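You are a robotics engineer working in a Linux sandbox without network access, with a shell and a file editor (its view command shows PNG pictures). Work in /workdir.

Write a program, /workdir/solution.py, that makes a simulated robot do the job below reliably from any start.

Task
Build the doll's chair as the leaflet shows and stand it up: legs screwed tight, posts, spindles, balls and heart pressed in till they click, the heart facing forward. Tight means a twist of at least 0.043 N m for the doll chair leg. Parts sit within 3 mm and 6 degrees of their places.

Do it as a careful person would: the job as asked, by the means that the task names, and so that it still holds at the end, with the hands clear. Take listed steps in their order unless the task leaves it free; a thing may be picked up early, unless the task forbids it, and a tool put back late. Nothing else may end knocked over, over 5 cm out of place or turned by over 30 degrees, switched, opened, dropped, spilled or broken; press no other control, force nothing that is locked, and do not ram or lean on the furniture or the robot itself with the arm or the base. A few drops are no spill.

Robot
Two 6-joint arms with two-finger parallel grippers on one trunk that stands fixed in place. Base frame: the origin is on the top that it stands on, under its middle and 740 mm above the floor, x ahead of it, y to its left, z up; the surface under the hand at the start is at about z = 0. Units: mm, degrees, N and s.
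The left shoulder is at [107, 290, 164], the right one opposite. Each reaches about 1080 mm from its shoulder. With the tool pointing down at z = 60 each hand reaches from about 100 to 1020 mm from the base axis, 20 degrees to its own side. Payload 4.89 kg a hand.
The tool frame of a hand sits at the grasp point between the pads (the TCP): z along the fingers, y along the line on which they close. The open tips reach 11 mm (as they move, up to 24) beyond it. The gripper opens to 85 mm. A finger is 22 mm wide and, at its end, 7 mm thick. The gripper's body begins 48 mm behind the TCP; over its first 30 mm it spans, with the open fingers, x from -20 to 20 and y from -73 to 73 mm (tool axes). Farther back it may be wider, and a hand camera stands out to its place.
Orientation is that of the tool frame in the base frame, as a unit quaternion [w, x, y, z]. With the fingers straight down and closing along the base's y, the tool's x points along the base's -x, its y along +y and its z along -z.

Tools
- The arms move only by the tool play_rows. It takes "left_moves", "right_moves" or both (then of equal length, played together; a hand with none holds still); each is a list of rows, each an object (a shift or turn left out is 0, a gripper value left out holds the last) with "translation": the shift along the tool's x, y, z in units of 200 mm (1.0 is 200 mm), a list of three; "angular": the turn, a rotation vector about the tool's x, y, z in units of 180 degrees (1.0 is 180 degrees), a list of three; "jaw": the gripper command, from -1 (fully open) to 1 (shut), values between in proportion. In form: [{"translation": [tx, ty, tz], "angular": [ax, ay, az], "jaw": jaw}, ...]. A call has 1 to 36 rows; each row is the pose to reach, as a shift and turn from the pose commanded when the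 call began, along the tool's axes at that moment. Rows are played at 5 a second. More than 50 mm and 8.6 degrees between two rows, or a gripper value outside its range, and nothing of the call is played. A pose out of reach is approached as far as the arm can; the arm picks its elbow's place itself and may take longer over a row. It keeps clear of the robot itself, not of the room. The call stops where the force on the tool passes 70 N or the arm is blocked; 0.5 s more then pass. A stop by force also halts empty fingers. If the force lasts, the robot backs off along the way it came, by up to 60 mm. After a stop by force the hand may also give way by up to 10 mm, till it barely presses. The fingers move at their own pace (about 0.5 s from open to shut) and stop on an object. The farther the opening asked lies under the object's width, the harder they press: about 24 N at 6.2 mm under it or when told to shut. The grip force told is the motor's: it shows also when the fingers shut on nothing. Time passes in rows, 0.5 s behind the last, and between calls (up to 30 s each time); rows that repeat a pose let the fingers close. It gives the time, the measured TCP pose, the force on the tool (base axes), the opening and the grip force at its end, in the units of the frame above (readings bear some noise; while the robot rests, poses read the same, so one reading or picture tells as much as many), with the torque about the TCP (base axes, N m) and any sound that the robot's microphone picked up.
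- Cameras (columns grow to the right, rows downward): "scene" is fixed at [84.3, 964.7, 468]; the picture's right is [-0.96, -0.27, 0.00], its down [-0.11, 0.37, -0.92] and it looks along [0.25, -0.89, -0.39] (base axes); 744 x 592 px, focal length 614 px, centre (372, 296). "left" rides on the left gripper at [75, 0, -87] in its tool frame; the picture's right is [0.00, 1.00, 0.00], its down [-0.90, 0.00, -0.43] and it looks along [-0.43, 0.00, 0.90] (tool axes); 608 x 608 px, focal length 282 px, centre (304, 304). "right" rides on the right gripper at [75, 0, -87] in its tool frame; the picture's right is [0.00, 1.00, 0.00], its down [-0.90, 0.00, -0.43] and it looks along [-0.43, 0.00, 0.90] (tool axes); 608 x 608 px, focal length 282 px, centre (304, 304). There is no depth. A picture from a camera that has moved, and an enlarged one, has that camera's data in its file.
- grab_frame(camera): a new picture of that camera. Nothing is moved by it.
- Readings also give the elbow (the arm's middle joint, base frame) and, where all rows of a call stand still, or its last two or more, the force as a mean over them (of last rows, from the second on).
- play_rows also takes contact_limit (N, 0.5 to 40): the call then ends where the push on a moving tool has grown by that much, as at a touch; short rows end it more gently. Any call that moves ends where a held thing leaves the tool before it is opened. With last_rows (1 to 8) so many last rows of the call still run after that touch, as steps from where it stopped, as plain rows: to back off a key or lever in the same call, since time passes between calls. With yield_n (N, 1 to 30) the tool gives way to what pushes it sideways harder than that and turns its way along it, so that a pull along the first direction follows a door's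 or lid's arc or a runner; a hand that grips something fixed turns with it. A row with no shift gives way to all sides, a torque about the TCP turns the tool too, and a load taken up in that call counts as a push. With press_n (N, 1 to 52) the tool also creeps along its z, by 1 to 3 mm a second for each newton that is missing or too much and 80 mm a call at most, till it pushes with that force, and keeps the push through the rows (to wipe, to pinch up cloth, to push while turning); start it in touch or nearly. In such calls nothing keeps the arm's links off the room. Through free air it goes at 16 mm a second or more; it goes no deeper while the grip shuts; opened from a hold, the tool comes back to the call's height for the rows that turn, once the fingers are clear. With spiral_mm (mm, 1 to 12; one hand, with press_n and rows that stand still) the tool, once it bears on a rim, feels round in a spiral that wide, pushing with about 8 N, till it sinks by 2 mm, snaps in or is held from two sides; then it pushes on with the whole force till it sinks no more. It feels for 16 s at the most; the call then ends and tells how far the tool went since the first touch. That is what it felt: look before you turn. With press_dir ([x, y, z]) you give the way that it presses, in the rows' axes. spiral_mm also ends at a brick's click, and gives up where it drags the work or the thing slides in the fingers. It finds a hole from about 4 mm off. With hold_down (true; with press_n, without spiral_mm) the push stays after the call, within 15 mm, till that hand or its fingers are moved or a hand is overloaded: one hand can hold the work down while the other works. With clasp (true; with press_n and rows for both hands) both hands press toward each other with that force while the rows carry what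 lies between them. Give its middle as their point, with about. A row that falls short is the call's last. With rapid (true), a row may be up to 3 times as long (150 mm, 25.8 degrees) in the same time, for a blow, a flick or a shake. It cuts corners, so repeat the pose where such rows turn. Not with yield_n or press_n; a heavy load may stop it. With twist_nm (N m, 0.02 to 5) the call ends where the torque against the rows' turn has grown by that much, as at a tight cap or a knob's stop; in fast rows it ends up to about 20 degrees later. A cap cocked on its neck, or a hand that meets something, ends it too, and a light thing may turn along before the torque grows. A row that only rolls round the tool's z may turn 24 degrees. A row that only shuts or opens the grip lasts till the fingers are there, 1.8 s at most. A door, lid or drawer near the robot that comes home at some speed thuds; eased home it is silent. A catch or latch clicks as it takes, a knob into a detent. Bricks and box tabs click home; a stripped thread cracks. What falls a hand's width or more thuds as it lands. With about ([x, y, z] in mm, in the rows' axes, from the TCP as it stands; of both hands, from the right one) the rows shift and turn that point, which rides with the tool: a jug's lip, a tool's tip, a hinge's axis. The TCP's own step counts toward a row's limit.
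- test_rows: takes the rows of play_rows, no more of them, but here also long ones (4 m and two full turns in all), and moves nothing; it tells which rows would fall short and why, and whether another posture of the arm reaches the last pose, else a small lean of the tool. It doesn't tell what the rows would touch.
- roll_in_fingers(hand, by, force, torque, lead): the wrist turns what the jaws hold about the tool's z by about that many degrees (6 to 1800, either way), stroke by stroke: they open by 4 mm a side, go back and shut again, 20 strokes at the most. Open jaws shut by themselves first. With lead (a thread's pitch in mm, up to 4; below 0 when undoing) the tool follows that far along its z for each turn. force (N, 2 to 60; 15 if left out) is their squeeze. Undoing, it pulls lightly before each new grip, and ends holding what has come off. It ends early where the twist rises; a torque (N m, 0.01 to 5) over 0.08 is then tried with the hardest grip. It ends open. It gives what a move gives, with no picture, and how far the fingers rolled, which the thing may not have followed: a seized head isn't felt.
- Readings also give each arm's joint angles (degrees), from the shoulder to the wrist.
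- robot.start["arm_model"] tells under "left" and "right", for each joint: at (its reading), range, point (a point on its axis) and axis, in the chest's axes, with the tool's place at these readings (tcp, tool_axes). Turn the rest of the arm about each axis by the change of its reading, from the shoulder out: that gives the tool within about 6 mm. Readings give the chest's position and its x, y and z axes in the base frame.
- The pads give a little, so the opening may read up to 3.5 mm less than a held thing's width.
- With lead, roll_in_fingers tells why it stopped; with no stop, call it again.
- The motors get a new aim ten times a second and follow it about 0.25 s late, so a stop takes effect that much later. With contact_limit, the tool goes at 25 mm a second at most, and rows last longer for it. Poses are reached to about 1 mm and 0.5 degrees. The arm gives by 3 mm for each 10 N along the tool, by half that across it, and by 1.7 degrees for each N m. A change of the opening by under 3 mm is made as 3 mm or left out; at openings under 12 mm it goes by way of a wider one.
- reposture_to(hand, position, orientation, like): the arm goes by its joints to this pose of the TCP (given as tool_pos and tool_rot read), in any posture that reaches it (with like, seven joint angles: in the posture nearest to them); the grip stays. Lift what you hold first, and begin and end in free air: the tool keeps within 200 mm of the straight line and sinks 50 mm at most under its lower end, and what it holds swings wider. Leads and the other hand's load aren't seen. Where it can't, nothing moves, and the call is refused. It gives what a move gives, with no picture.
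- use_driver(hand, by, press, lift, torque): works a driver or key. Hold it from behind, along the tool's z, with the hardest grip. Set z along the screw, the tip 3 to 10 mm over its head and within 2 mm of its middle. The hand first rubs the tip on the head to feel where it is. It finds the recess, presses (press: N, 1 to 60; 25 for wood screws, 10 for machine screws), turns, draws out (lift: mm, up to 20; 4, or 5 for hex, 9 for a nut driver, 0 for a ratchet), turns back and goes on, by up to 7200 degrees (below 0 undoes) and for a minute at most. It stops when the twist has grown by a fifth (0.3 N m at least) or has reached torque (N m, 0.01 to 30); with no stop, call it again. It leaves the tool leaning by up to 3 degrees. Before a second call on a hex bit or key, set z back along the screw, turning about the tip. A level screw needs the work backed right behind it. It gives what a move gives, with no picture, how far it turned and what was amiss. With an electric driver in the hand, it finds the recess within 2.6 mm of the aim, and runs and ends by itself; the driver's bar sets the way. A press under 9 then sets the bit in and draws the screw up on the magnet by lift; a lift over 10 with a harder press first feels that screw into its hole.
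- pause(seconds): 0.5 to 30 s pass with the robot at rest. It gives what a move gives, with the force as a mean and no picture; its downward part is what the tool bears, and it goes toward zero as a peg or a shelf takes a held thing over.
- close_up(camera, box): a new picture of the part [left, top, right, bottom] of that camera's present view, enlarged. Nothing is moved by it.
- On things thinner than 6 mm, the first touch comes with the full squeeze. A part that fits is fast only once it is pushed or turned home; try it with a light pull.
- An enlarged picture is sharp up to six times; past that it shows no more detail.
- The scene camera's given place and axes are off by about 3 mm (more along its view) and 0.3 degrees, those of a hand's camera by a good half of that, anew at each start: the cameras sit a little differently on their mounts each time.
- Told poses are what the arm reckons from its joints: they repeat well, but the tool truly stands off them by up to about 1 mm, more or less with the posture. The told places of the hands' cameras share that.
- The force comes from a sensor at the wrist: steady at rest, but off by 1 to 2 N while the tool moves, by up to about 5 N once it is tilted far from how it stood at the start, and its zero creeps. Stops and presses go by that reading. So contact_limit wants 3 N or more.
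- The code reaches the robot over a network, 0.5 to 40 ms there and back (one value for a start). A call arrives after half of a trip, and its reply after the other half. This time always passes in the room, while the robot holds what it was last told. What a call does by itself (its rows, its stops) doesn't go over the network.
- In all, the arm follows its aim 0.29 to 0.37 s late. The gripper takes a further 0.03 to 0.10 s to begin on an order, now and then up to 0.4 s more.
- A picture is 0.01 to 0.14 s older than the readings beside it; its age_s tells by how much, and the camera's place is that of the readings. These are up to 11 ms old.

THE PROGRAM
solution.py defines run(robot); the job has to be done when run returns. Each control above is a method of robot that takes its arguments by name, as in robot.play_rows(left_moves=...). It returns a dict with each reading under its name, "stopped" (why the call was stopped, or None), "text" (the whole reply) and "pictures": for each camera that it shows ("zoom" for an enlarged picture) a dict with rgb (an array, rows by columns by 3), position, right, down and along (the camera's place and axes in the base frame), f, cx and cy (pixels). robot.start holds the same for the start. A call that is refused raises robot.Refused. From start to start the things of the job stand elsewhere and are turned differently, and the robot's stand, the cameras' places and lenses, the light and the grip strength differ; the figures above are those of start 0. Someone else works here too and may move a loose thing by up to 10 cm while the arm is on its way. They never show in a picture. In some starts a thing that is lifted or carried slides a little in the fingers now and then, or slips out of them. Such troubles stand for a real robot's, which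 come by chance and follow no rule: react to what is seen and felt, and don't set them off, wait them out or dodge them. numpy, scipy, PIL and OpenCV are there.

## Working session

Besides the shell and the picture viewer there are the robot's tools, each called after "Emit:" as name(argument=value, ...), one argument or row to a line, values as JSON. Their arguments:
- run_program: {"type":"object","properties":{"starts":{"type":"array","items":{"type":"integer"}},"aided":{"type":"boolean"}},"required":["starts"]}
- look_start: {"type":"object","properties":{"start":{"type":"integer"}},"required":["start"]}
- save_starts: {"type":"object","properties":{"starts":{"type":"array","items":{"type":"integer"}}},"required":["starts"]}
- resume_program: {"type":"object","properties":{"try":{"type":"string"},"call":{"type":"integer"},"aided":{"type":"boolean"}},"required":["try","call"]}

Start 0 reads:
clock: 0.0
left_tool_pos: [553.1, 455.1, 267.5]
left_tool_rot: [0.0, 0.0, 1.0, 0.0]
left_ft_force: [0.0, 0.0, 0.0]
left_torque: [0.0, 0.0, 0.0]
left_grip_width: 85.1
left_grasp_force: 0.1
left_joint angles: [-19.8, -1.1, 0.0, 102.8, 101.7, 90.0, -19.8]
left_elbow: [54.0, 411.0, 589.2]
right_tool_pos: [561.2, -10.1, 305.6]
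right_tool_rot: [0.001, 0.0, 1.0, 0.0]
right_ft_force: [0.0, 0.0, 0.0]
right_torque: [0.0, 0.0, 0.0]
right_grip_width: 85.1
right_grasp_force: 0.1
right_joint angles: [27.3, 19.5, 0.0, 73.0, 92.5, 90.0, 27.3]
right_elbow: [182.9, -349.2, 565.0]
chest position: [0.1, 0.0, 163.9]
chest axes: [[1.0, 0.0, 0.0], [0.0, 1.0, 0.0], [0.0, 0.0, 1.0]]
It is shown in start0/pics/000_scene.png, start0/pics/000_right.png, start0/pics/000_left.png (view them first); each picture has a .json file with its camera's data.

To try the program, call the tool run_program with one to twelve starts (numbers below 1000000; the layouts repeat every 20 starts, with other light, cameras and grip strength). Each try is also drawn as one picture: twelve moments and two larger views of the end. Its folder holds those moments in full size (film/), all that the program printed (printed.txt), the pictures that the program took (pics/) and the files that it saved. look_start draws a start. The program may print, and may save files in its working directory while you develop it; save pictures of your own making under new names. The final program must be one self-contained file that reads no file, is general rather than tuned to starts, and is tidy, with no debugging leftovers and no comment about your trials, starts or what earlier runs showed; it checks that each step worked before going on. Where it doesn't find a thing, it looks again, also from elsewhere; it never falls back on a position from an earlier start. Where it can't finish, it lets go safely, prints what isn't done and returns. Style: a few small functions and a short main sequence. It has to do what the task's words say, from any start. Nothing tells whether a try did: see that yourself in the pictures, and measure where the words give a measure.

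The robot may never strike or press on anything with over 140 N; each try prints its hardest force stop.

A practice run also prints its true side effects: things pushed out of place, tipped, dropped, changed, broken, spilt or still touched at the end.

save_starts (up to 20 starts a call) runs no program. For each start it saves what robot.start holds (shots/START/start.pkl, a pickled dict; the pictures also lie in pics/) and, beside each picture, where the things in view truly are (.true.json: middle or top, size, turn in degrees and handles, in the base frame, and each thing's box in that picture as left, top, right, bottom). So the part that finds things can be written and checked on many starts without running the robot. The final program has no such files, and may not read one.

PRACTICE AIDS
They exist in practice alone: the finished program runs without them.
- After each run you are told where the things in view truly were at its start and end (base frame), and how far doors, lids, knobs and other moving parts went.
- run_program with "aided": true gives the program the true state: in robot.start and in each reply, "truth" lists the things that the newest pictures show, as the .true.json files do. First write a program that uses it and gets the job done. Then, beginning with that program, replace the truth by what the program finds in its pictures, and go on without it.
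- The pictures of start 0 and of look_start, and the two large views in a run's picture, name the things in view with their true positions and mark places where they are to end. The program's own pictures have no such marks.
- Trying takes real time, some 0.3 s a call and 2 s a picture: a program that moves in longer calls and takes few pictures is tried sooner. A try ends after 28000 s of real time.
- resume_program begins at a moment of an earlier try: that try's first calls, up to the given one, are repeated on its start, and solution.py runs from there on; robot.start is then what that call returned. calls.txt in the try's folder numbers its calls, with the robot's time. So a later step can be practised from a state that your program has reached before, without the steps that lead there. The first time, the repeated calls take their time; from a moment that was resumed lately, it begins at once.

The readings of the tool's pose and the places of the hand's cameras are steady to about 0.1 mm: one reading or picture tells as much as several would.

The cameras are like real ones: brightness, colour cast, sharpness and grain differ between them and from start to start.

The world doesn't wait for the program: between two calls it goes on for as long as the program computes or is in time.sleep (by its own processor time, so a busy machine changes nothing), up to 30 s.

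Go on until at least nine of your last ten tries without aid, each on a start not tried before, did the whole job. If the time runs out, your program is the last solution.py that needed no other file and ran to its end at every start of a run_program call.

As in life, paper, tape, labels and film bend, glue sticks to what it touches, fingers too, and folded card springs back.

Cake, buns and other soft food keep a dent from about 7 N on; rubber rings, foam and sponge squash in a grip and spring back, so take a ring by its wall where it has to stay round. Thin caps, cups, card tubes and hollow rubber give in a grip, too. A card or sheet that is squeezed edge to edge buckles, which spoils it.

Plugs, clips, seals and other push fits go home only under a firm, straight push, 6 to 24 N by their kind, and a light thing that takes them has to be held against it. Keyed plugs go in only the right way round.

```bash
cd /workdir; ls -laR . | head -50; cat start0/pics/*.json; nproc; free -g; python3 -c "import cv2, scipy, numpy; print(cv2.__version__, scipy.__version__, numpy.__version__)"; python3 --version
```

```text
.:
total 16
drwxr-xr-x  4 agent agent 4096 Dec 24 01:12 .
drwxr-xr-x 22 root  root  4096 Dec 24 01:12 ..
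drwxr-xr-x  2 agent agent 4096 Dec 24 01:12 pics
drwxr-xr-x  3 agent agent 4096 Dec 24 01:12 start0

./pics:
total 8
drwxr-xr-x 2 agent agent 4096 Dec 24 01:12 .
drwxr-xr-x 4 agent agent 4096 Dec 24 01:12 ..

./start0:
total 12
drwxr-xr-x 3 agent agent 4096 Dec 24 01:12 .
drwxr-xr-x 4 agent agent 4096 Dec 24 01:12 ..
drwxr-xr-x 2 agent agent 4096 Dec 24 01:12 pics

./start0/pics:
total 1472
drwxr-xr-x 2 agent agent   4096 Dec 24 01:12 .
drwxr-xr-x 3 agent agent   4096 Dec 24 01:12 ..
-rw-r--r-- 1 agent agent    192 Jan  1  1970 000_left.json
-rw-r--r-- 1 agent agent 510797 Jan  1  1970 000_left.png
-rw-r--r-- 1 agent agent    191 Jan  1  1970 000_right.json
-rw-r--r-- 1 agent agent 386472 Jan  1  1970 000_right.png
-rw-r--r-- 1 agent agent    194 Jan  1  1970 000_scene.json
-rw-r--r-- 1 agent agent 584505 Jan  1  1970 000_scene.png
{"position": [477.7, 455.1, 354.6], "right": [0.0005, 1.0, 0.0018], "down": [0.9026, -0.0013, 0.4306], "along": [0.4306, 0.0013, -0.9026], "f": 282.3, "cx": 304.0, "cy": 304.0, "age_s": 0.045}{"position": [486.3, -10.5, 393.3], "right": [0.0004, 1.0, 0.0015], "down": [0.9026, -0.001, 0.4305], "along": [0.4305, 0.0012, -0.9026], "f": 282.3, "cx": 304.0, "cy": 304.0, "age_s": 0.027}{"position": [84.3, 964.7, 468.0], "right": [-0.9621, -0.2725, 0.0], "down": [-0.1055, 0.3724, -0.9221], "along": [0.2513, -0.8872, -0.387], "f": 613.9, "cx": 372.0, "cy": 296.0, "age_s": 0.122}2
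               total        used        free      shared  buff/cache   available
Mem:               3           0           3           0           0           3
Swap:              0           0           0
4.12.0 1.16.1 2.3.5
Python 3.13.15
```

View /workdir/start0/pics/000_scene.png

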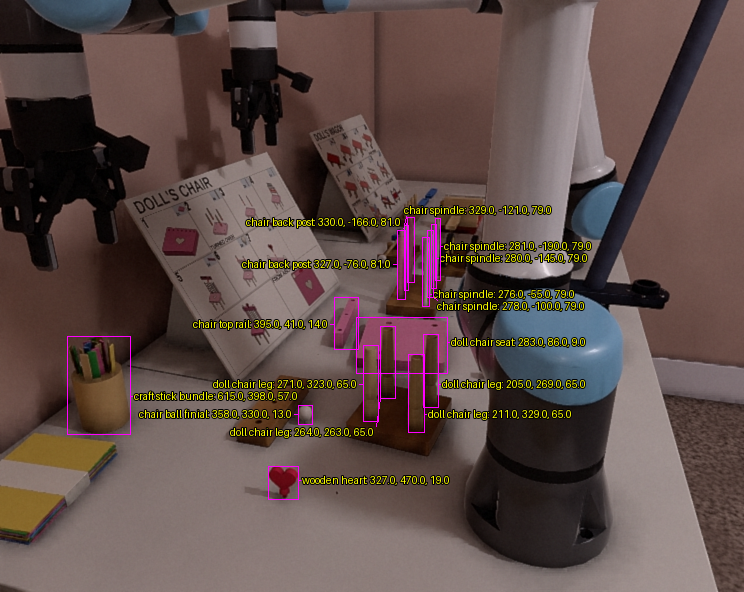

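View /workdir/start0/pics/000_right.png

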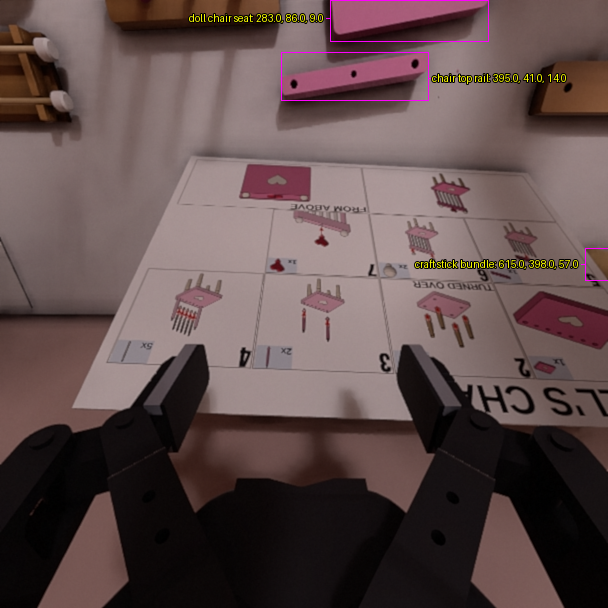

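View /workdir/start0/pics/000_left.png

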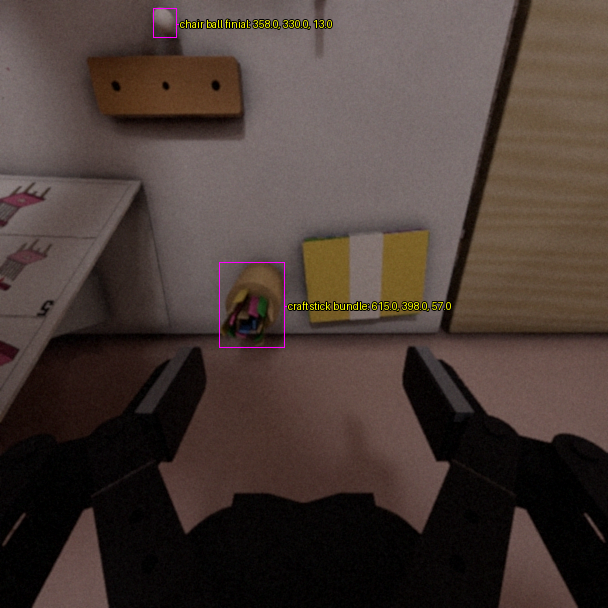

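Emit:
save_starts(
  starts=[0,1,2,3,4,5,6,7,8,9,10,11,12,13,14,15,16,17,18,19],
)

```text
shots/0: start.pkl, pics/000_scene.true.json, pics/000_right.true.json, pics/000_left.true.json
shots/1: start.pkl, pics/000_scene.true.json, pics/000_right.true.json, pics/000_left.true.json
shots/2: start.pkl, pics/000_scene.true.json, pics/000_right.true.json, pics/000_left.true.json
shots/3: start.pkl, pics/000_scene.true.json, pics/000_right.true.json, pics/000_left.true.json
shots/4: start.pkl, pics/000_scene.true.json, pics/000_right.true.json, pics/000_left.true.json
shots/5: start.pkl, pics/000_scene.true.json, pics/000_right.true.json, pics/000_left.true.json
shots/6: start.pkl, pics/000_scene.true.json, pics/000_right.true.json, pics/000_left.true.json
shots/7: start.pkl, pics/000_scene.true.json, pics/000_right.true.json, pics/000_left.true.json
shots/8: start.pkl, pics/000_scene.true.json, pics/000_right.true.json, pics/000_left.true.json
shots/9: start.pkl, pics/000_scene.true.json, pics/000_right.true.json, pics/000_left.true.json
shots/10: start.pkl, pics/000_scene.true.json, pics/000_right.true.json, pics/000_left.true.json
shots/11: start.pkl, pics/000_scene.true.json, pics/000_right.true.json, pics/000_left.true.json
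shots/12: start.pkl, pics/000_scene.true.json, pics/000_right.true.json, pics/000_left.true.json
shots/13: start.pkl, pics/000_scene.true.json, pics/000_right.true.json, pics/000_left.true.json
shots/14: start.pkl, pics/000_scene.true.json, pics/000_right.true.json, pics/000_left.true.json
shots/15: start.pkl, pics/000_scene.true.json, pics/000_right.true.json, pics/000_left.true.json
shots/16: start.pkl, pics/000_scene.true.json, pics/000_right.true.json, pics/000_left.true.json
shots/17: start.pkl, pics/000_scene.true.json, pics/000_right.true.json, pics/000_left.true.json
shots/18: start.pkl, pics/000_scene.true.json, pics/000_right.true.json, pics/000_left.true.json
shots/19: start.pkl, pics/000_scene.true.json, pics/000_right.true.json, pics/000_left.true.json
```

Emit:
look_start(
  start=1,
)

```text
clock: 0.0
left_tool_pos: [566.2, 311.0, 305.0]
left_tool_rot: [0.0, 0.0, 1.0, 0.0]
left_ft_force: [0.0, 0.0, 0.0]
left_torque: [0.0, 0.0, 0.0]
left_grip_width: 85.1
left_grasp_force: 0.1
left_joint angles: [-2.8, 1.4, 0.0, 94.7, 96.1, 90.0, -2.8]
left_elbow: [70.9, 414.0, 589.0]
right_tool_pos: [549.0, -115.7, 344.7]
right_tool_rot: [0.0, 0.0, 1.0, 0.0]
right_ft_force: [0.0, 0.0, 0.0]
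right_torque: [0.0, 0.0, 0.0]
right_grip_width: 85.1
right_grasp_force: 0.0
right_joint angles: [18.4, 9.2, 0.0, 80.4, 89.6, 90.0, 18.4]
right_elbow: [122.0, -392.2, 584.1]
chest position: [0.1, -0.1, 163.9]
chest axes: [[1.0, 0.0, 0.0], [0.0, 1.0, 0.0], [0.0, 0.0, 1.0]]
pictures: runs/002_start1/pics/000_scene.png, runs/002_start1/pics/000_right.png, runs/002_start1/pics/000_left.png
```

```bash
cd /workdir; for f in shots/0/pics/*.true.json; do echo $f; cat $f; echo; done; python3 -c "
import pickle
s=pickle.load(open('shots/0/start.pkl','rb'))
for k,v in s.items():
    if k=='pictures':
        for c,p in v.items(): print(c,{a:(b if a!='rgb' else b.shape) for a,b in p.items()})
    else: print(k,repr(v))
"
```

```text
shots/0/pics/000_left.true.json
{"time_s": 0.0, "things": [{"name": "doll chair seat", "centre": [283.0, 86.0, 9.0], "size": [152.0, 136.0, 18.0], "yaw": 98.0, "tilt": 180, "foot_top_z": [0.0, 18.0]}, {"name": "chair top rail", "centre": [395.0, 41.0, 14.0], "size": [152.0, 16.0, 28.0], "yaw": -82.0, "tilt": 0, "foot_top_z": [0.0, 28.0]}, {"name": "doll chair leg", "centre": [211.0, 329.0, 65.0], "size": [19.0, 19.0, 110.0], "yaw": -96.0, "tilt": 180, "foot_top_z": [10.0, 120.0]}, {"name": "doll chair leg", "centre": [205.0, 269.0, 65.0], "size": [19.0, 19.0, 110.0], "yaw": -96.0, "tilt": 180, "foot_top_z": [10.0, 120.0]}, {"name": "doll chair leg", "centre": [271.0, 323.0, 65.0], "size": [19.0, 19.0, 110.0], "yaw": -96.0, "tilt": 180, "foot_top_z": [10.0, 120.0]}, {"name": "doll chair leg", "centre": [264.0, 263.0, 65.0], "size": [19.0, 19.0, 110.0], "yaw": -96.0, "tilt": 180, "foot_top_z": [10.0, 120.0]}, {"name": "chair back post", "centre": [327.0, -76.0, 81.0], "size": [15.0, 15.0, 142.0], "yaw": 92.0, "tilt": 0, "foot_top_z": [10.0, 152.0]}, {"name":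 "chair back post", "centre": [330.0, -166.0, 81.0], "size": [15.0, 15.0, 142.0], "yaw": 92.0, "tilt": 0, "foot_top_z": [10.0, 152.0]}, {"name": "chair spindle", "centre": [329.0, -121.0, 79.0], "size": [11.0, 11.0, 138.0], "yaw": 92.0, "tilt": 0, "foot_top_z": [10.0, 148.0]}, {"name": "chair spindle", "centre": [276.0, -55.0, 79.0], "size": [11.0, 11.0, 138.0], "yaw": 92.0, "tilt": 0, "foot_top_z": [10.0, 148.0]}, {"name": "chair spindle", "centre": [278.0, -100.0, 79.0], "size": [11.0, 11.0, 138.0], "yaw": 92.0, "tilt": 0, "foot_top_z": [10.0, 148.0]}, {"name": "chair spindle", "centre": [280.0, -145.0, 79.0], "size": [11.0, 11.0, 138.0], "yaw": 92.0, "tilt": 0, "foot_top_z": [10.0, 148.0]}, {"name": "chair spindle", "centre": [281.0, -190.0, 79.0], "size": [11.0, 11.0, 138.0], "yaw": 92.0, "tilt": 0, "foot_top_z": [10.0, 148.0]}, {"name": "chair ball finial", "centre": [358.0, 330.0, 13.0], "size": [18.0, 18.0, 26.0], "yaw": 128.0, "tilt": 0, "foot_top_z": [0.0, 26.0], "box": [153, 8, 176, 37]}, {"name": "wooden heart", "centre": [327.0, 470.0, 19.0], "size": [32.0, 12.0, 38.0], "yaw": -178.0, "tilt": 0, "foot_top_z": [0.0, 38.0]}, {"name": "craft stick bundle", "centre": [615.0, 398.0, 57.0], "size": [60.0, 60.0, 114.0], "yaw": 90.0, "tilt": 0, "foot_top_z": [0.0, 114.0], "box": [219, 262, 284, 347]}]}
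shots/0/pics/000_right.true.json
{"time_s": 0.0, "things": [{"name": "doll chair seat", "centre": [283.0, 86.0, 9.0], "size": [152.0, 136.0, 18.0], "yaw": 98.0, "tilt": 180, "foot_top_z": [0.0, 18.0], "box": [330, 0, 488, 41]}, {"name": "chair top rail", "centre": [395.0, 41.0, 14.0], "size": [152.0, 16.0, 28.0], "yaw": -82.0, "tilt": 0, "foot_top_z": [0.0, 28.0], "box": [281, 52, 428, 100]}, {"name": "doll chair leg", "centre": [211.0, 329.0, 65.0], "size": [19.0, 19.0, 110.0], "yaw": -96.0, "tilt": 180, "foot_top_z": [10.0, 120.0]}, {"name": "doll chair leg", "centre": [205.0, 269.0, 65.0], "size": [19.0, 19.0, 110.0], "yaw": -96.0, "tilt": 180, "foot_top_z": [10.0, 120.0]}, {"name": "doll chair leg", "centre": [271.0, 323.0, 65.0], "size": [19.0, 19.0, 110.0], "yaw": -96.0, "tilt": 180, "foot_top_z": [10.0, 120.0]}, {"name": "doll chair leg", "centre": [264.0, 263.0, 65.0], "size": [19.0, 19.0, 110.0], "yaw": -96.0, "tilt": 180, "foot_top_z": [10.0, 120.0]}, {"name": "chair back post", "centre": [327.0, -76.0, 81.0], "size": [15.0, 15.0, 142.0], "yaw": 92.0, "tilt": 0, "foot_top_z": [10.0, 152.0]}, {"name": "chair back post", "centre": [330.0, -166.0, 81.0], "size": [15.0, 15.0, 142.0], "yaw": 92.0, "tilt": 0, "foot_top_z": [10.0, 152.0]}, {"name": "chair spindle", "centre": [329.0, -121.0, 79.0], "size": [11.0, 11.0, 138.0], "yaw": 92.0, "tilt": 0, "foot_top_z": [10.0, 148.0]}, {"name": "chair spindle", "centre": [276.0, -55.0, 79.0], "size": [11.0, 11.0, 138.0], "yaw": 92.0, "tilt": 0, "foot_top_z": [10.0, 148.0]}, {"name": "chair spindle", "centre": [278.0, -100.0, 79.0], "size": [11.0, 11.0, 138.0], "yaw": 92.0, "tilt": 0, "foot_top_z": [10.0, 148.0]}, {"name": "chair spindle", "centre": [280.0, -145.0, 79.0], "size": [11.0, 11.0, 138.0], "yaw": 92.0, "tilt": 0, "foot_top_z":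 [10.0, 148.0]}, {"name": "chair spindle", "centre": [281.0, -190.0, 79.0], "size": [11.0, 11.0, 138.0], "yaw": 92.0, "tilt": 0, "foot_top_z": [10.0, 148.0]}, {"name": "chair ball finial", "centre": [358.0, 330.0, 13.0], "size": [18.0, 18.0, 26.0], "yaw": 128.0, "tilt": 0, "foot_top_z": [0.0, 26.0]}, {"name": "wooden heart", "centre": [327.0, 470.0, 19.0], "size": [32.0, 12.0, 38.0], "yaw": -178.0, "tilt": 0, "foot_top_z": [0.0, 38.0]}, {"name": "craft stick bundle", "centre": [615.0, 398.0, 57.0], "size": [60.0, 60.0, 114.0], "yaw": 90.0, "tilt": 0, "foot_top_z": [0.0, 114.0], "box": [585, 248, 608, 280]}]}
shots/0/pics/000_scene.true.json
{"time_s": 0.0, "things": [{"name": "doll chair seat", "centre": [283.0, 86.0, 9.0], "size": [152.0, 136.0, 18.0], "yaw": 98.0, "tilt": 180, "foot_top_z": [0.0, 18.0], "box": [356, 317, 447, 373]}, {"name": "chair top rail", "centre": [395.0, 41.0, 14.0], "size": [152.0, 16.0, 28.0], "yaw": -82.0, "tilt": 0, "foot_top_z": [0.0, 28.0], "box": [334, 297, 358, 349]}, {"name": "doll chair leg", "centre": [211.0, 329.0, 65.0], "size": [19.0, 19.0, 110.0], "yaw": -96.0, "tilt": 180, "foot_top_z": [10.0, 120.0], "box": [408, 354, 424, 432]}, {"name": "doll chair leg", "centre": [205.0, 269.0, 65.0], "size": [19.0, 19.0, 110.0], "yaw": -96.0, "tilt": 180, "foot_top_z": [10.0, 120.0], "box": [423, 334, 438, 407]}, {"name": "doll chair leg", "centre": [271.0, 323.0, 65.0], "size": [19.0, 19.0, 110.0], "yaw": -96.0, "tilt": 180, "foot_top_z": [10.0, 120.0], "box": [363, 345, 378, 421]}, {"name": "doll chair leg", "centre": [264.0, 263.0, 65.0], "size": [19.0, 19.0, 110.0], "yaw": -96.0, "tilt": 180, "foot_top_z": [10.0, 120.0], "box": [380, 326, 395, 398]}, {"name": "chair back post", "centre": [327.0, -76.0, 81.0], "size": [15.0, 15.0, 142.0],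 "yaw": 92.0, "tilt": 0, "foot_top_z": [10.0, 152.0], "box": [397, 230, 405, 299]}, {"name": "chair back post", "centre": [330.0, -166.0, 81.0], "size": [15.0, 15.0, 142.0], "yaw": 92.0, "tilt": 0, "foot_top_z": [10.0, 152.0], "box": [407, 217, 414, 282]}, {"name": "chair spindle", "centre": [329.0, -121.0, 79.0], "size": [11.0, 11.0, 138.0], "yaw": 92.0, "tilt": 0, "foot_top_z": [10.0, 148.0], "box": [404, 225, 408, 290]}, {"name": "chair spindle", "centre": [276.0, -55.0, 79.0], "size": [11.0, 11.0, 138.0], "yaw": 92.0, "tilt": 0, "foot_top_z": [10.0, 148.0], "box": [422, 237, 429, 306]}, {"name": "chair spindle", "centre": [278.0, -100.0, 79.0], "size": [11.0, 11.0, 138.0], "yaw": 92.0, "tilt": 0, "foot_top_z": [10.0, 148.0], "box": [427, 230, 433, 297]}, {"name": "chair spindle", "centre": [280.0, -145.0, 79.0], "size": [11.0, 11.0, 138.0], "yaw": 92.0, "tilt": 0, "foot_top_z": [10.0, 148.0], "box": [431, 224, 436, 288]}, {"name": "chair spindle", "centre": [281.0, -190.0, 79.0], "size": [11.0, 11.0, 138.0], "yaw": 92.0, "tilt": 0, "foot_top_z": [10.0, 148.0], "box": [435, 218, 440, 280]}, {"name": "chair ball finial", "centre": [358.0, 330.0, 13.0], "size": [18.0, 18.0, 26.0], "yaw": 128.0, "tilt": 0, "foot_top_z": [0.0, 26.0], "box": [298, 405, 312, 424]}, {"name": "wooden heart", "centre": [327.0, 470.0, 19.0], "size": [32.0, 12.0, 38.0], "yaw": -178.0, "tilt": 0, "foot_top_z": [0.0, 38.0], "box": [268, 466, 298, 499]}, {"name": "craft stick bundle", "centre": [615.0, 398.0, 57.0], "size": [60.0, 60.0, 114.0], "yaw": 90.0, "tilt": 0, "foot_top_z": [0.0, 114.0], "box": [67, 336, 130, 434]}]}
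stopped None
text 'clock: 0.0\nleft_tool_pos: [553.1, 455.1, 267.5]\nleft_tool_rot: [0.0, 0.0, 1.0, 0.0]\nleft_ft_force: [0.0, 0.0, 0.0]\nleft_torque: [0.0, 0.0, 0.0]\nleft_grip_width: 85.1\nleft_grasp_force: 0.1\nleft_joint angles: [-19.8, -1.1, 0.0, 102.8, 101.7, 90.0, -19.8]\nleft_elbow: [54.0, 411.0, 589.2]\nright_tool_pos: [561.2, -10.1, 305.6]\nright_tool_rot: [0.001, 0.0, 1.0, 0.0]\nright_ft_force: [0.0, 0.0, 0.0]\nright_torque: [0.0, 0.0, 0.0]\nright_grip_width: 85.1\nright_grasp_force: 0.1\nright_joint angles: [27.3, 19.5, 0.0, 73.0, 92.5, 90.0, 27.3]\nright_elbow: [182.9, -349.2, 565.0]\nchest position: [0.1, 0.0, 163.9]\nchest axes: [[1.0, 0.0, 0.0], [0.0, 1.0, 0.0], [0.0, 0.0, 1.0]]'
clock 0.0
left_tool_pos [553.1, 455.1, 267.5]
left_tool_rot [0.0, 0.0, 1.0, 0.0]
left_ft_force [0.0, 0.0, 0.0]
left_torque [0.0, 0.0, 0.0]
left_grip_width 85.1
left_grasp_force 0.1
left_joint angles [-19.8, -1.1, 0.0, 102.8, 101.7, 90.0, -19.8]
left_elbow [54.0, 411.0, 589.2]
right_tool_pos [561.2, -10.1, 305.6]
right_tool_rot [0.001, 0.0, 1.0, 0.0]
right_ft_force [0.0, 0.0, 0.0]
right_torque [0.0, 0.0, 0.0]
right_grip_width 85.1
right_grasp_force 0.1
right_joint angles [27.3, 19.5, 0.0, 73.0, 92.5, 90.0, 27.3]
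right_elbow [182.9, -349.2, 565.0]
chest position [0.1, 0.0, 163.9]
chest axes [[1.0, 0.0, 0.0], [0.0, 1.0, 0.0], [0.0, 0.0, 1.0]]
scene {'position': array([ 84.3, 964.7, 468. ]), 'right': array([-0.9621, -0.2725,  0.    ]), 'down': array([-0.1055,  0.3724, -0.9221]), 'along': array([ 0.2513, -0.8872, -0.387 ]), 'f': 613.9, 'cx': 372.0, 'cy': 296.0, 'age_s': 0.122, 'rgb': (592, 744, 3)}
right {'position': array([486.3, -10.5, 393.3]), 'right': array([4.0e-04, 1.0e+00, 1.5e-03]), 'down': array([ 0.9026, -0.001 ,  0.4305]), 'along': array([ 0.4305,  0.0012, -0.9026]), 'f': 282.3, 'cx': 304.0, 'cy': 304.0, 'age_s': 0.027, 'rgb': (608, 608, 3)}
left {'position': array([477.7, 455.1, 354.6]), 'right': array([5.0e-04, 1.0e+00, 1.8e-03]), 'down': array([ 0.9026, -0.0013,  0.4306]), 'along': array([ 0.4306,  0.0013, -0.9026]), 'f': 282.3, 'cx': 304.0, 'cy': 304.0, 'age_s': 0.045, 'rgb': (608, 608, 3)}
arm_model {'left': {'at': [-19.8, -1.13, 0.0, 102.81, 101.74, 90.01, -19.81], 'range': [[-170.0, 170.0], [-95.0, 112.0], [0.0, 0.0], [2.0, 164.0], [-66.0, 273.0], [-170.0, 170.0], [-175.0, 175.0]], 'point': [[60.0, 420.0, 0.0], [106.7, 290.2, 0.0], [106.7, 290.2, 0.0], [54.5, 410.6, 425.0], [415.7, 540.6, 345.6], [458.7, 421.1, 345.6], [552.9, 455.0, 245.6]], 'axis': [[0.0, 0.0, -1.0], [-0.3387, 0.9409, 0.0], [0.0, 0.0, 0.0], [-0.3387, 0.9409, 0.0], [0.3387, -0.9409, 0.0], [0.9409, 0.3387, 0.0009], [-0.0008, -0.0004, 1.0]], 'slides': [False, False, False, False, False, False, False], 'tcp': [553.0, 455.1, 103.6], 'tool_axes': [[-1.0, 0.0002, -0.0008], [0.0002, 1.0, 0.0004], [0.0008, 0.0004, -1.0]]}, 'right': {'at': [27.34, 19.45, 0.0, 73.04, 92.55, 90.01, 27.32], 'range': [[-170.0, 170.0], [-95.0, 112.0], [0.0, 0.0], [2.0, 164.0], [-66.0, 273.0], [-170.0, 170.0], [-175.0, 175.0]],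 'point': [[60.0, -420.0, 0.0], [-3.4, -297.4, 0.0], [-3.4, -297.4, 0.0], [182.5, -348.8, 400.8], [530.4, -169.0, 383.7], [472.1, -56.1, 383.7], [561.0, -10.2, 283.8]], 'axis': [[0.0, 0.0, 1.0], [-0.4592, 0.8883, 0.0], [0.0, 0.0, 0.0], [-0.4592, 0.8883, 0.0], [0.4592, -0.8883, 0.0], [-0.8883, -0.4592, -0.0009], [0.0009, 0.0002, -1.0]], 'slides': [False, False, False, False, False, False, False], 'tcp': [561.1, -10.2, 141.7], 'tool_axes': [[-1.0, -0.0002, -0.0009], [-0.0002, 1.0, 0.0002], [0.0009, 0.0002, -1.0]]}}
```

View /workdir/runs/002_start1/pics/000_scene.png

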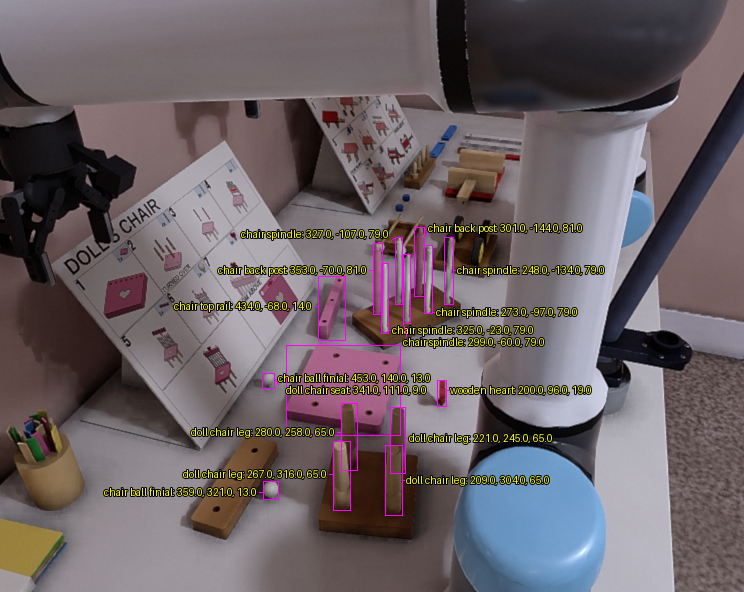

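```bash
cd /workdir; mkdir -p dev; cat > dev/layouts.py <<'E'
import json,pickle,numpy as np,cv2
ims=[]
for s in range(20):
    th=json.load(open(f'shots/{s}/pics/000_scene.true.json'))['things']
    st=pickle.load(open(f'shots/{s}/start.pkl','rb'))
    print('---',s,st['left_tool_pos'],st['right_tool_pos'],st['chest position'],st['pictures']['scene']['position'],st['pictures']['left']['f'],st['pictures']['right']['f'])
    im=np.full((400,560,3),255,np.uint8)
    P=lambda x,y:(int(320-y*0.5),int(380-x*0.5))
    for t in th:
        if 'spindle' not in t['name'] and 'leg' not in t['name']: print('  ',t['name'],t['centre'],t['size'],t['yaw'],t['tilt'])
        c=t['centre'];a=np.radians(t['yaw']);u=np.array([np.cos(a),np.sin(a)]);v=np.array([-u[1],u[0]])
        pts=[P(*(np.array(c[:2])+i*u*t['size'][0]/2+j*v*t['size'][1]/2)) for i,j in((1,1),(1,-1),(-1,-1),(-1,1))]
        col={'wooden heart':(0,0,255),'chair ball finial':(255,0,0)}.get(t['name'],(0,0,0))
        cv2.polylines(im,[np.array(pts)],True,col,1)
    cv2.circle(im,P(60,420),38,(0,128,0));cv2.circle(im,P(60,-420),38,(0,128,0))
    cv2.putText(im,str(s),(5,20),0,0.7,(0,0,0));cv2.rectangle(im,(0,0),(559,399),(0,0,0))
    ims.append(im)
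cv2.imwrite('dev/layouts.png',np.vstack([np.hstack(ims[i*4:i*4+4]) for i in range(5)]))
E
python3 dev/layouts.py
```

```text
--- 0 [553.1, 455.1, 267.5] [561.2, -10.1, 305.6] [0.1, 0.0, 163.9] [ 84.3 964.7 468. ] 282.3 282.3
   doll chair seat [283.0, 86.0, 9.0] [152.0, 136.0, 18.0] 98.0 180
   chair top rail [395.0, 41.0, 14.0] [152.0, 16.0, 28.0] -82.0 0
   chair back post [327.0, -76.0, 81.0] [15.0, 15.0, 142.0] 92.0 0
   chair back post [330.0, -166.0, 81.0] [15.0, 15.0, 142.0] 92.0 0
   chair ball finial [358.0, 330.0, 13.0] [18.0, 18.0, 26.0] 128.0 0
   wooden heart [327.0, 470.0, 19.0] [32.0, 12.0, 38.0] -178.0 0
   craft stick bundle [615.0, 398.0, 57.0] [60.0, 60.0, 114.0] 90.0 0
--- 1 [566.2, 311.0, 305.0] [549.0, -115.7, 344.7] [0.1, -0.1, 163.9] [ 76.5 764.9 644.4] 282.3 282.3
   doll chair seat [341.0, 111.0, 9.0] [152.0, 136.0, 18.0] 96.0 180
   chair top rail [434.0, -68.0, 14.0] [152.0, 16.0, 28.0] -80.0 0
   chair back post [353.0, -70.0, 81.0] [15.0, 15.0, 142.0] 55.0 0
   chair back post [301.0, -144.0, 81.0] [15.0, 15.0, 142.0] 55.0 0
   chair ball finial [359.0, 321.0, 13.0] [18.0, 18.0, 26.0] 176.0 0
   chair ball finial [453.0, 140.0, 13.0] [18.0, 18.0, 26.0] 35.0 0
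   wooden heart [200.0, 96.0, 19.0] [32.0, 12.0, 38.0] -75.0 0
--- 2 [555.2, 80.0, 249.4] [473.3, -392.0, 301.2] [-0.1, 0.0, 163.9] [  90.1 -193.6 1081.1] 282.3 282.3
   doll chair seat [346.0, 37.0, 9.0] [152.0, 136.0, 18.0] 98.0 180
   chair top rail [468.0, 26.0, 14.0] [152.0, 16.0, 28.0] -83.0 0
   chair back post [388.0, -207.0, 81.0] [15.0, 15.0, 142.0] 76.0 0
   chair back post [366.0, -294.0, 81.0] [15.0, 15.0, 142.0] 76.0 0
   chair ball finial [545.0, 292.0, 13.0] [18.0, 18.0, 26.0] -70.0 0
   chair ball finial [328.0, 321.0, 13.0] [18.0, 18.0, 26.0] 97.0 0
   wooden heart [401.0, -114.0, 19.0] [32.0, 12.0, 38.0] -30.0 0
--- 3 [557.6, 315.5, 348.4] [595.8, -183.4, 330.3] [-0.0, -0.1, 164.0] [  51.5   71.7 1068.8] 282.3 282.3
   doll chair seat [398.0, 85.0, 9.0] [152.0, 136.0, 18.0] 105.0 180
   chair top rail [442.0, -100.0, 14.0] [152.0, 16.0, 28.0] -114.0 0
   chair back post [214.0, -125.0, 81.0] [15.0, 15.0, 142.0] 112.0 0
   chair back post [247.0, -208.0, 81.0] [15.0, 15.0, 142.0] 112.0 0
   chair ball finial [277.0, 397.0, 13.0] [18.0, 18.0, 26.0] -155.0 0
   chair ball finial [194.0, 142.0, 13.0] [18.0, 18.0, 26.0] 76.0 0
   wooden heart [186.0, 285.0, 19.0] [32.0, 12.0, 38.0] 99.0 0
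--- 4 [378.7, 285.0, 326.5] [552.6, -96.2, 307.3] [-0.0, 0.0, 164.1] [ -84.9  130.5 1064.4] 282.3 282.3
   doll chair seat [323.0, 18.0, 9.0] [152.0, 136.0, 18.0] 93.0 180
   chair top rail [426.0, 24.0, 14.0] [152.0, 16.0, 28.0] -87.0 0
   chair back post [173.0, -66.0, 81.0] [15.0, 15.0, 142.0] 78.0 0
   chair back post [154.0, -154.0, 81.0] [15.0, 15.0, 142.0] 78.0 0
   chair ball finial [207.0, 378.0, 13.0] [18.0, 18.0, 26.0] -29.0 0
   chair ball finial [426.0, -79.0, 13.0] [18.0, 18.0, 26.0] -14.0 0
   wooden heart [281.0, 412.0, 19.0] [32.0, 12.0, 38.0] 24.0 0
--- 5 [579.4, 424.6, 253.4] [536.9, -164.1, 338.9] [0.1, -0.0, 163.9] [  39.5  -71.3 1006.3] 282.3 282.3
   doll chair seat [400.0, 141.0, 9.0] [152.0, 136.0, 18.0] 102.0 180
   chair top rail [193.0, 119.0, 14.0] [152.0, 16.0, 28.0] 174.0 0
   chair back post [265.0, -35.0, 81.0] [15.0, 15.0, 142.0] 95.0 0
   chair back post [273.0, -124.0, 81.0] [15.0, 15.0, 142.0] 95.0 0
   chair ball finial [250.0, 216.0, 13.0] [18.0, 18.0, 26.0] -68.0 0
   chair ball finial [473.0, -32.0, 13.0] [18.0, 18.0, 26.0] -61.0 0
   wooden heart [454.0, 13.0, 19.0] [32.0, 12.0, 38.0] 11.0 0
--- 6 [519.8, 490.3, 260.2] [559.3, -49.3, 283.9] [-0.0, 0.1, 164.0] [ 101.2  234.3 1069. ] 282.3 282.3
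   doll chair seat [352.0, 95.0, 9.0] [152.0, 136.0, 18.0] 84.0 180
   chair top rail [396.0, -128.0, 14.0] [152.0, 16.0, 28.0] 71.0 0
   chair back post [229.0, -50.0, 81.0] [15.0, 15.0, 142.0] 97.0 0
   chair back post [240.0, -139.0, 81.0] [15.0, 15.0, 142.0] 97.0 0
   chair ball finial [496.0, 319.0, 13.0] [18.0, 18.0, 26.0] -120.0 0
   chair ball finial [252.0, 248.0, 13.0] [18.0, 18.0, 26.0] -159.0 0
   wooden heart [500.0, 448.0, 19.0] [32.0, 12.0, 38.0] -178.0 0
--- 7 [549.1, 116.0, 253.1] [642.3, -457.9, 305.0] [-0.1, 0.1, 163.9] [-9.980e+01 -2.000e-01  8.416e+02] 282.3 282.3
   doll chair seat [324.0, -12.0, 9.0] [152.0, 136.0, 18.0] 84.0 180
   chair top rail [149.0, -122.0, 14.0] [152.0, 16.0, 28.0] -108.0 0
   chair back post [309.0, -201.0, 81.0] [15.0, 15.0, 142.0] 102.0 0
   chair back post [327.0, -289.0, 81.0] [15.0, 15.0, 142.0] 102.0 0
   chair ball finial [451.0, 215.0, 13.0] [18.0, 18.0, 26.0] 136.0 0
   chair ball finial [349.0, 357.0, 13.0] [18.0, 18.0, 26.0] 103.0 0
   wooden heart [295.0, 346.0, 19.0] [32.0, 12.0, 38.0] -10.0 0
--- 8 [628.4, 377.4, 307.2] [547.1, -124.9, 270.8] [0.1, -0.0, 164.0] [  91.1   88.  1046.8] 282.3 282.3
   doll chair seat [340.0, 67.0, 9.0] [152.0, 136.0, 18.0] 78.0 180
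   chair top rail [472.0, -6.0, 14.0] [152.0, 16.0, 28.0] -88.0 0
   chair back post [310.0, -90.0, 81.0] [15.0, 15.0, 142.0] 102.0 0
   chair back post [329.0, -178.0, 81.0] [15.0, 15.0, 142.0] 102.0 0
   chair ball finial [447.0, 417.0, 13.0] [18.0, 18.0, 26.0] -45.0 0
   chair ball finial [528.0, 335.0, 13.0] [18.0, 18.0, 26.0] -140.0 0
   wooden heart [506.0, 268.0, 19.0] [32.0, 12.0, 38.0] 28.0 0
--- 9 [557.1, 65.9, 343.8] [427.0, -363.9, 342.3] [-0.1, -0.1, 164.0] [-101.2  -82.4 1353. ] 282.3 282.3
   doll chair seat [388.0, -20.0, 9.0] [152.0, 136.0, 18.0] 85.0 180
   chair top rail [498.0, -116.0, 14.0] [152.0, 16.0, 28.0] -89.0 0
   chair back post [238.0, -182.0, 81.0] [15.0, 15.0, 142.0] 93.0 0
   chair back post [242.0, -272.0, 81.0] [15.0, 15.0, 142.0] 93.0 0
   chair ball finial [224.0, 125.0, 13.0] [18.0, 18.0, 26.0] 161.0 0
   chair ball finial [484.0, 260.0, 13.0] [18.0, 18.0, 26.0] 137.0 0
   wooden heart [254.0, 59.0, 19.0] [32.0, 12.0, 38.0] -56.0 0
--- 10 [552.8, 96.0, 287.8] [456.1, -327.3, 278.1] [0.1, 0.2, 164.2] [   9.7  -70.1 1029.5] 282.3 282.3
   doll chair seat [274.0, -35.0, 9.0] [152.0, 136.0, 18.0] 109.0 180
   chair top rail [439.0, -67.0, 14.0] [152.0, 16.0, 28.0] 108.0 0
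   chair back post [242.0, -203.0, 81.0] [15.0, 15.0, 142.0] 78.0 0
   chair back post [224.0, -291.0, 81.0] [15.0, 15.0, 142.0] 78.0 0
   chair ball finial [445.0, 192.0, 13.0] [18.0, 18.0, 26.0] 64.0 0
   chair ball finial [154.0, -37.0, 13.0] [18.0, 18.0, 26.0] -110.0 0
   wooden heart [425.0, 59.0, 19.0] [32.0, 12.0, 38.0] 55.0 0
--- 11 [498.3, 258.8, 287.7] [539.6, -153.0, 258.6] [0.1, -0.0, 164.1] [-82.6 139.3 995.2] 282.3 282.3
   doll chair seat [361.0, 58.0, 9.0] [152.0, 136.0, 18.0] 93.0 180
   chair top rail [434.0, -155.0, 14.0] [152.0, 16.0, 28.0] 86.0 0
   chair back post [289.0, -131.0, 81.0] [15.0, 15.0, 142.0] 67.0 0
   chair back post [253.0, -214.0, 81.0] [15.0, 15.0, 142.0] 67.0 0
   chair ball finial [413.0, 169.0, 13.0] [18.0, 18.0, 26.0] 68.0 0
   chair ball finial [199.0, 168.0, 13.0] [18.0, 18.0, 26.0] -30.0 0
   wooden heart [508.0, 229.0, 19.0] [32.0, 12.0, 38.0] 158.0 0
--- 12 [540.0, 395.5, 326.2] [468.0, -77.9, 349.0] [0.1, 0.0, 163.9] [  78.1 -103.8  939.4] 282.3 282.3
   doll chair seat [380.0, 186.0, 9.0] [152.0, 136.0, 18.0] 89.0 180
   chair top rail [486.0, 145.0, 14.0] [152.0, 16.0, 28.0] 86.0 0
   chair back post [358.0, -4.0, 81.0] [15.0, 15.0, 142.0] 123.0 0
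   chair back post [407.0, -80.0, 81.0] [15.0, 15.0, 142.0] 123.0 0
   chair ball finial [219.0, 261.0, 13.0] [18.0, 18.0, 26.0] 128.0 0
   chair ball finial [376.0, 303.0, 13.0] [18.0, 18.0, 26.0] 147.0 0
   wooden heart [267.0, 207.0, 19.0] [32.0, 12.0, 38.0] 23.0 0
--- 13 [137.1, 657.1, 289.1] [467.5, 82.8, 254.5] [0.1, -0.1, 164.0] [ 103.3  210.6 1049.8] 282.3 282.3
   doll chair seat [398.0, 289.0, 9.0] [152.0, 136.0, 18.0] 88.0 180
   chair top rail [198.0, 209.0, 14.0] [152.0, 16.0, 28.0] -154.0 0
   chair back post [373.0, 52.0, 81.0] [15.0, 15.0, 142.0] 94.0 0
   chair back post [379.0, -38.0, 81.0] [15.0, 15.0, 142.0] 94.0 0
   chair ball finial [277.0, 594.0, 13.0] [18.0, 18.0, 26.0] 175.0 0
   chair ball finial [359.0, 617.0, 13.0] [18.0, 18.0, 26.0] -144.0 0
   wooden heart [496.0, 612.0, 19.0] [32.0, 12.0, 38.0] 131.0 0
--- 14 [667.5, 272.2, 260.4] [604.8, -353.1, 291.4] [0.1, -0.1, 164.0] [  81.8 -205.7 1009.7] 282.3 282.3
   doll chair seat [374.0, 21.0, 9.0] [152.0, 136.0, 18.0] 92.0 180
   chair top rail [491.0, -32.0, 14.0] [152.0, 16.0, 28.0] -83.0 0
   chair back post [400.0, -195.0, 81.0] [15.0, 15.0, 142.0] 122.0 0
   chair back post [448.0, -271.0, 81.0] [15.0, 15.0, 142.0] 122.0 0
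   chair ball finial [260.0, 120.0, 13.0] [18.0, 18.0, 26.0] 105.0 0
   chair ball finial [476.0, 136.0, 13.0] [18.0, 18.0, 26.0] 48.0 0
   wooden heart [431.0, 364.0, 19.0] [32.0, 12.0, 38.0] 68.0 0
--- 15 [535.8, 165.0, 343.2] [566.8, -270.2, 285.4] [-0.1, -0.0, 163.9] [ 138.4  -76.9 1017. ] 282.3 282.3
   doll chair seat [374.0, 24.0, 9.0] [152.0, 136.0, 18.0] 77.0 180
   chair top rail [171.0, 82.0, 14.0] [152.0, 16.0, 28.0] -15.0 0
   chair back post [424.0, -128.0, 81.0] [15.0, 15.0, 142.0] 114.0 0
   chair back post [462.0, -210.0, 81.0] [15.0, 15.0, 142.0] 114.0 0
   chair ball finial [228.0, 250.0, 13.0] [18.0, 18.0, 26.0] 107.0 0
   chair ball finial [242.0, 156.0, 13.0] [18.0, 18.0, 26.0] 123.0 0
   wooden heart [504.0, 56.0, 19.0] [32.0, 12.0, 38.0] -144.0 0
--- 16 [661.4, 288.8, 276.5] [540.3, -151.1, 245.0] [0.0, -0.1, 163.9] [  67.8  -17.9 1069.3] 282.3 282.3
   doll chair seat [381.0, 20.0, 9.0] [152.0, 136.0, 18.0] 76.0 180
   chair top rail [437.0, -127.0, 14.0] [152.0, 16.0, 28.0] -177.0 0
   chair back post [229.0, -80.0, 81.0] [15.0, 15.0, 142.0] 85.0 0
   chair back post [221.0, -170.0, 81.0] [15.0, 15.0, 142.0] 85.0 0
   chair ball finial [503.0, 129.0, 13.0] [18.0, 18.0, 26.0] -130.0 0
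   chair ball finial [533.0, 310.0, 13.0] [18.0, 18.0, 26.0] -79.0 0
   wooden heart [323.0, 143.0, 19.0] [32.0, 12.0, 38.0] 104.0 0
--- 17 [516.5, 219.4, 318.1] [532.6, -176.0, 264.4] [-0.1, 0.1, 164.1] [ -47.5 -316.1 1281.9] 282.3 282.3
   doll chair seat [359.0, 68.0, 9.0] [152.0, 136.0, 18.0] 92.0 180
   chair top rail [167.0, 38.0, 14.0] [152.0, 16.0, 28.0] -155.0 0
   chair back post [399.0, -113.0, 81.0] [15.0, 15.0, 142.0] 114.0 0
   chair back post [436.0, -195.0, 81.0] [15.0, 15.0, 142.0] 114.0 0
   chair ball finial [202.0, 369.0, 13.0] [18.0, 18.0, 26.0] -97.0 0
   chair ball finial [470.0, -7.0, 13.0] [18.0, 18.0, 26.0] -52.0 0
   wooden heart [369.0, 176.0, 19.0] [32.0, 12.0, 38.0] -157.0 0
--- 18 [664.8, 378.9, 308.7] [539.0, -154.8, 263.9] [0.1, 0.1, 163.9] [  90.1  -20.4 1105.4] 282.3 282.3
   doll chair seat [352.0, 82.0, 9.0] [152.0, 136.0, 18.0] 87.0 180
   chair top rail [183.0, 50.0, 14.0] [152.0, 16.0, 28.0] 79.0 0
   chair back post [266.0, -145.0, 81.0] [15.0, 15.0, 142.0] 65.0 0
   chair back post [227.0, -227.0, 81.0] [15.0, 15.0, 142.0] 65.0 0
   chair ball finial [498.0, 174.0, 13.0] [18.0, 18.0, 26.0] -97.0 0
   chair ball finial [480.0, -21.0, 13.0] [18.0, 18.0, 26.0] -60.0 0
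   wooden heart [288.0, 206.0, 19.0] [32.0, 12.0, 38.0] 62.0 0
--- 19 [538.6, 157.5, 312.1] [476.0, -297.3, 255.9] [-0.1, 0.1, 164.0] [ 102.2 -823.6  433.4] 282.3 282.3
   doll chair seat [276.0, -5.0, 9.0] [152.0, 136.0, 18.0] 85.0 180
   chair top rail [388.0, 16.0, 14.0] [152.0, 16.0, 28.0] -85.0 0
   chair back post [199.0, -151.0, 81.0] [15.0, 15.0, 142.0] 110.0 0
   chair back post [230.0, -235.0, 81.0] [15.0, 15.0, 142.0] 110.0 0
   chair ball finial [305.0, 229.0, 13.0] [18.0, 18.0, 26.0] -56.0 0
   chair ball finial [172.0, 144.0, 13.0] [18.0, 18.0, 26.0] 138.0 0
   wooden heart [303.0, 137.0, 19.0] [32.0, 12.0, 38.0] -130.0 0
```

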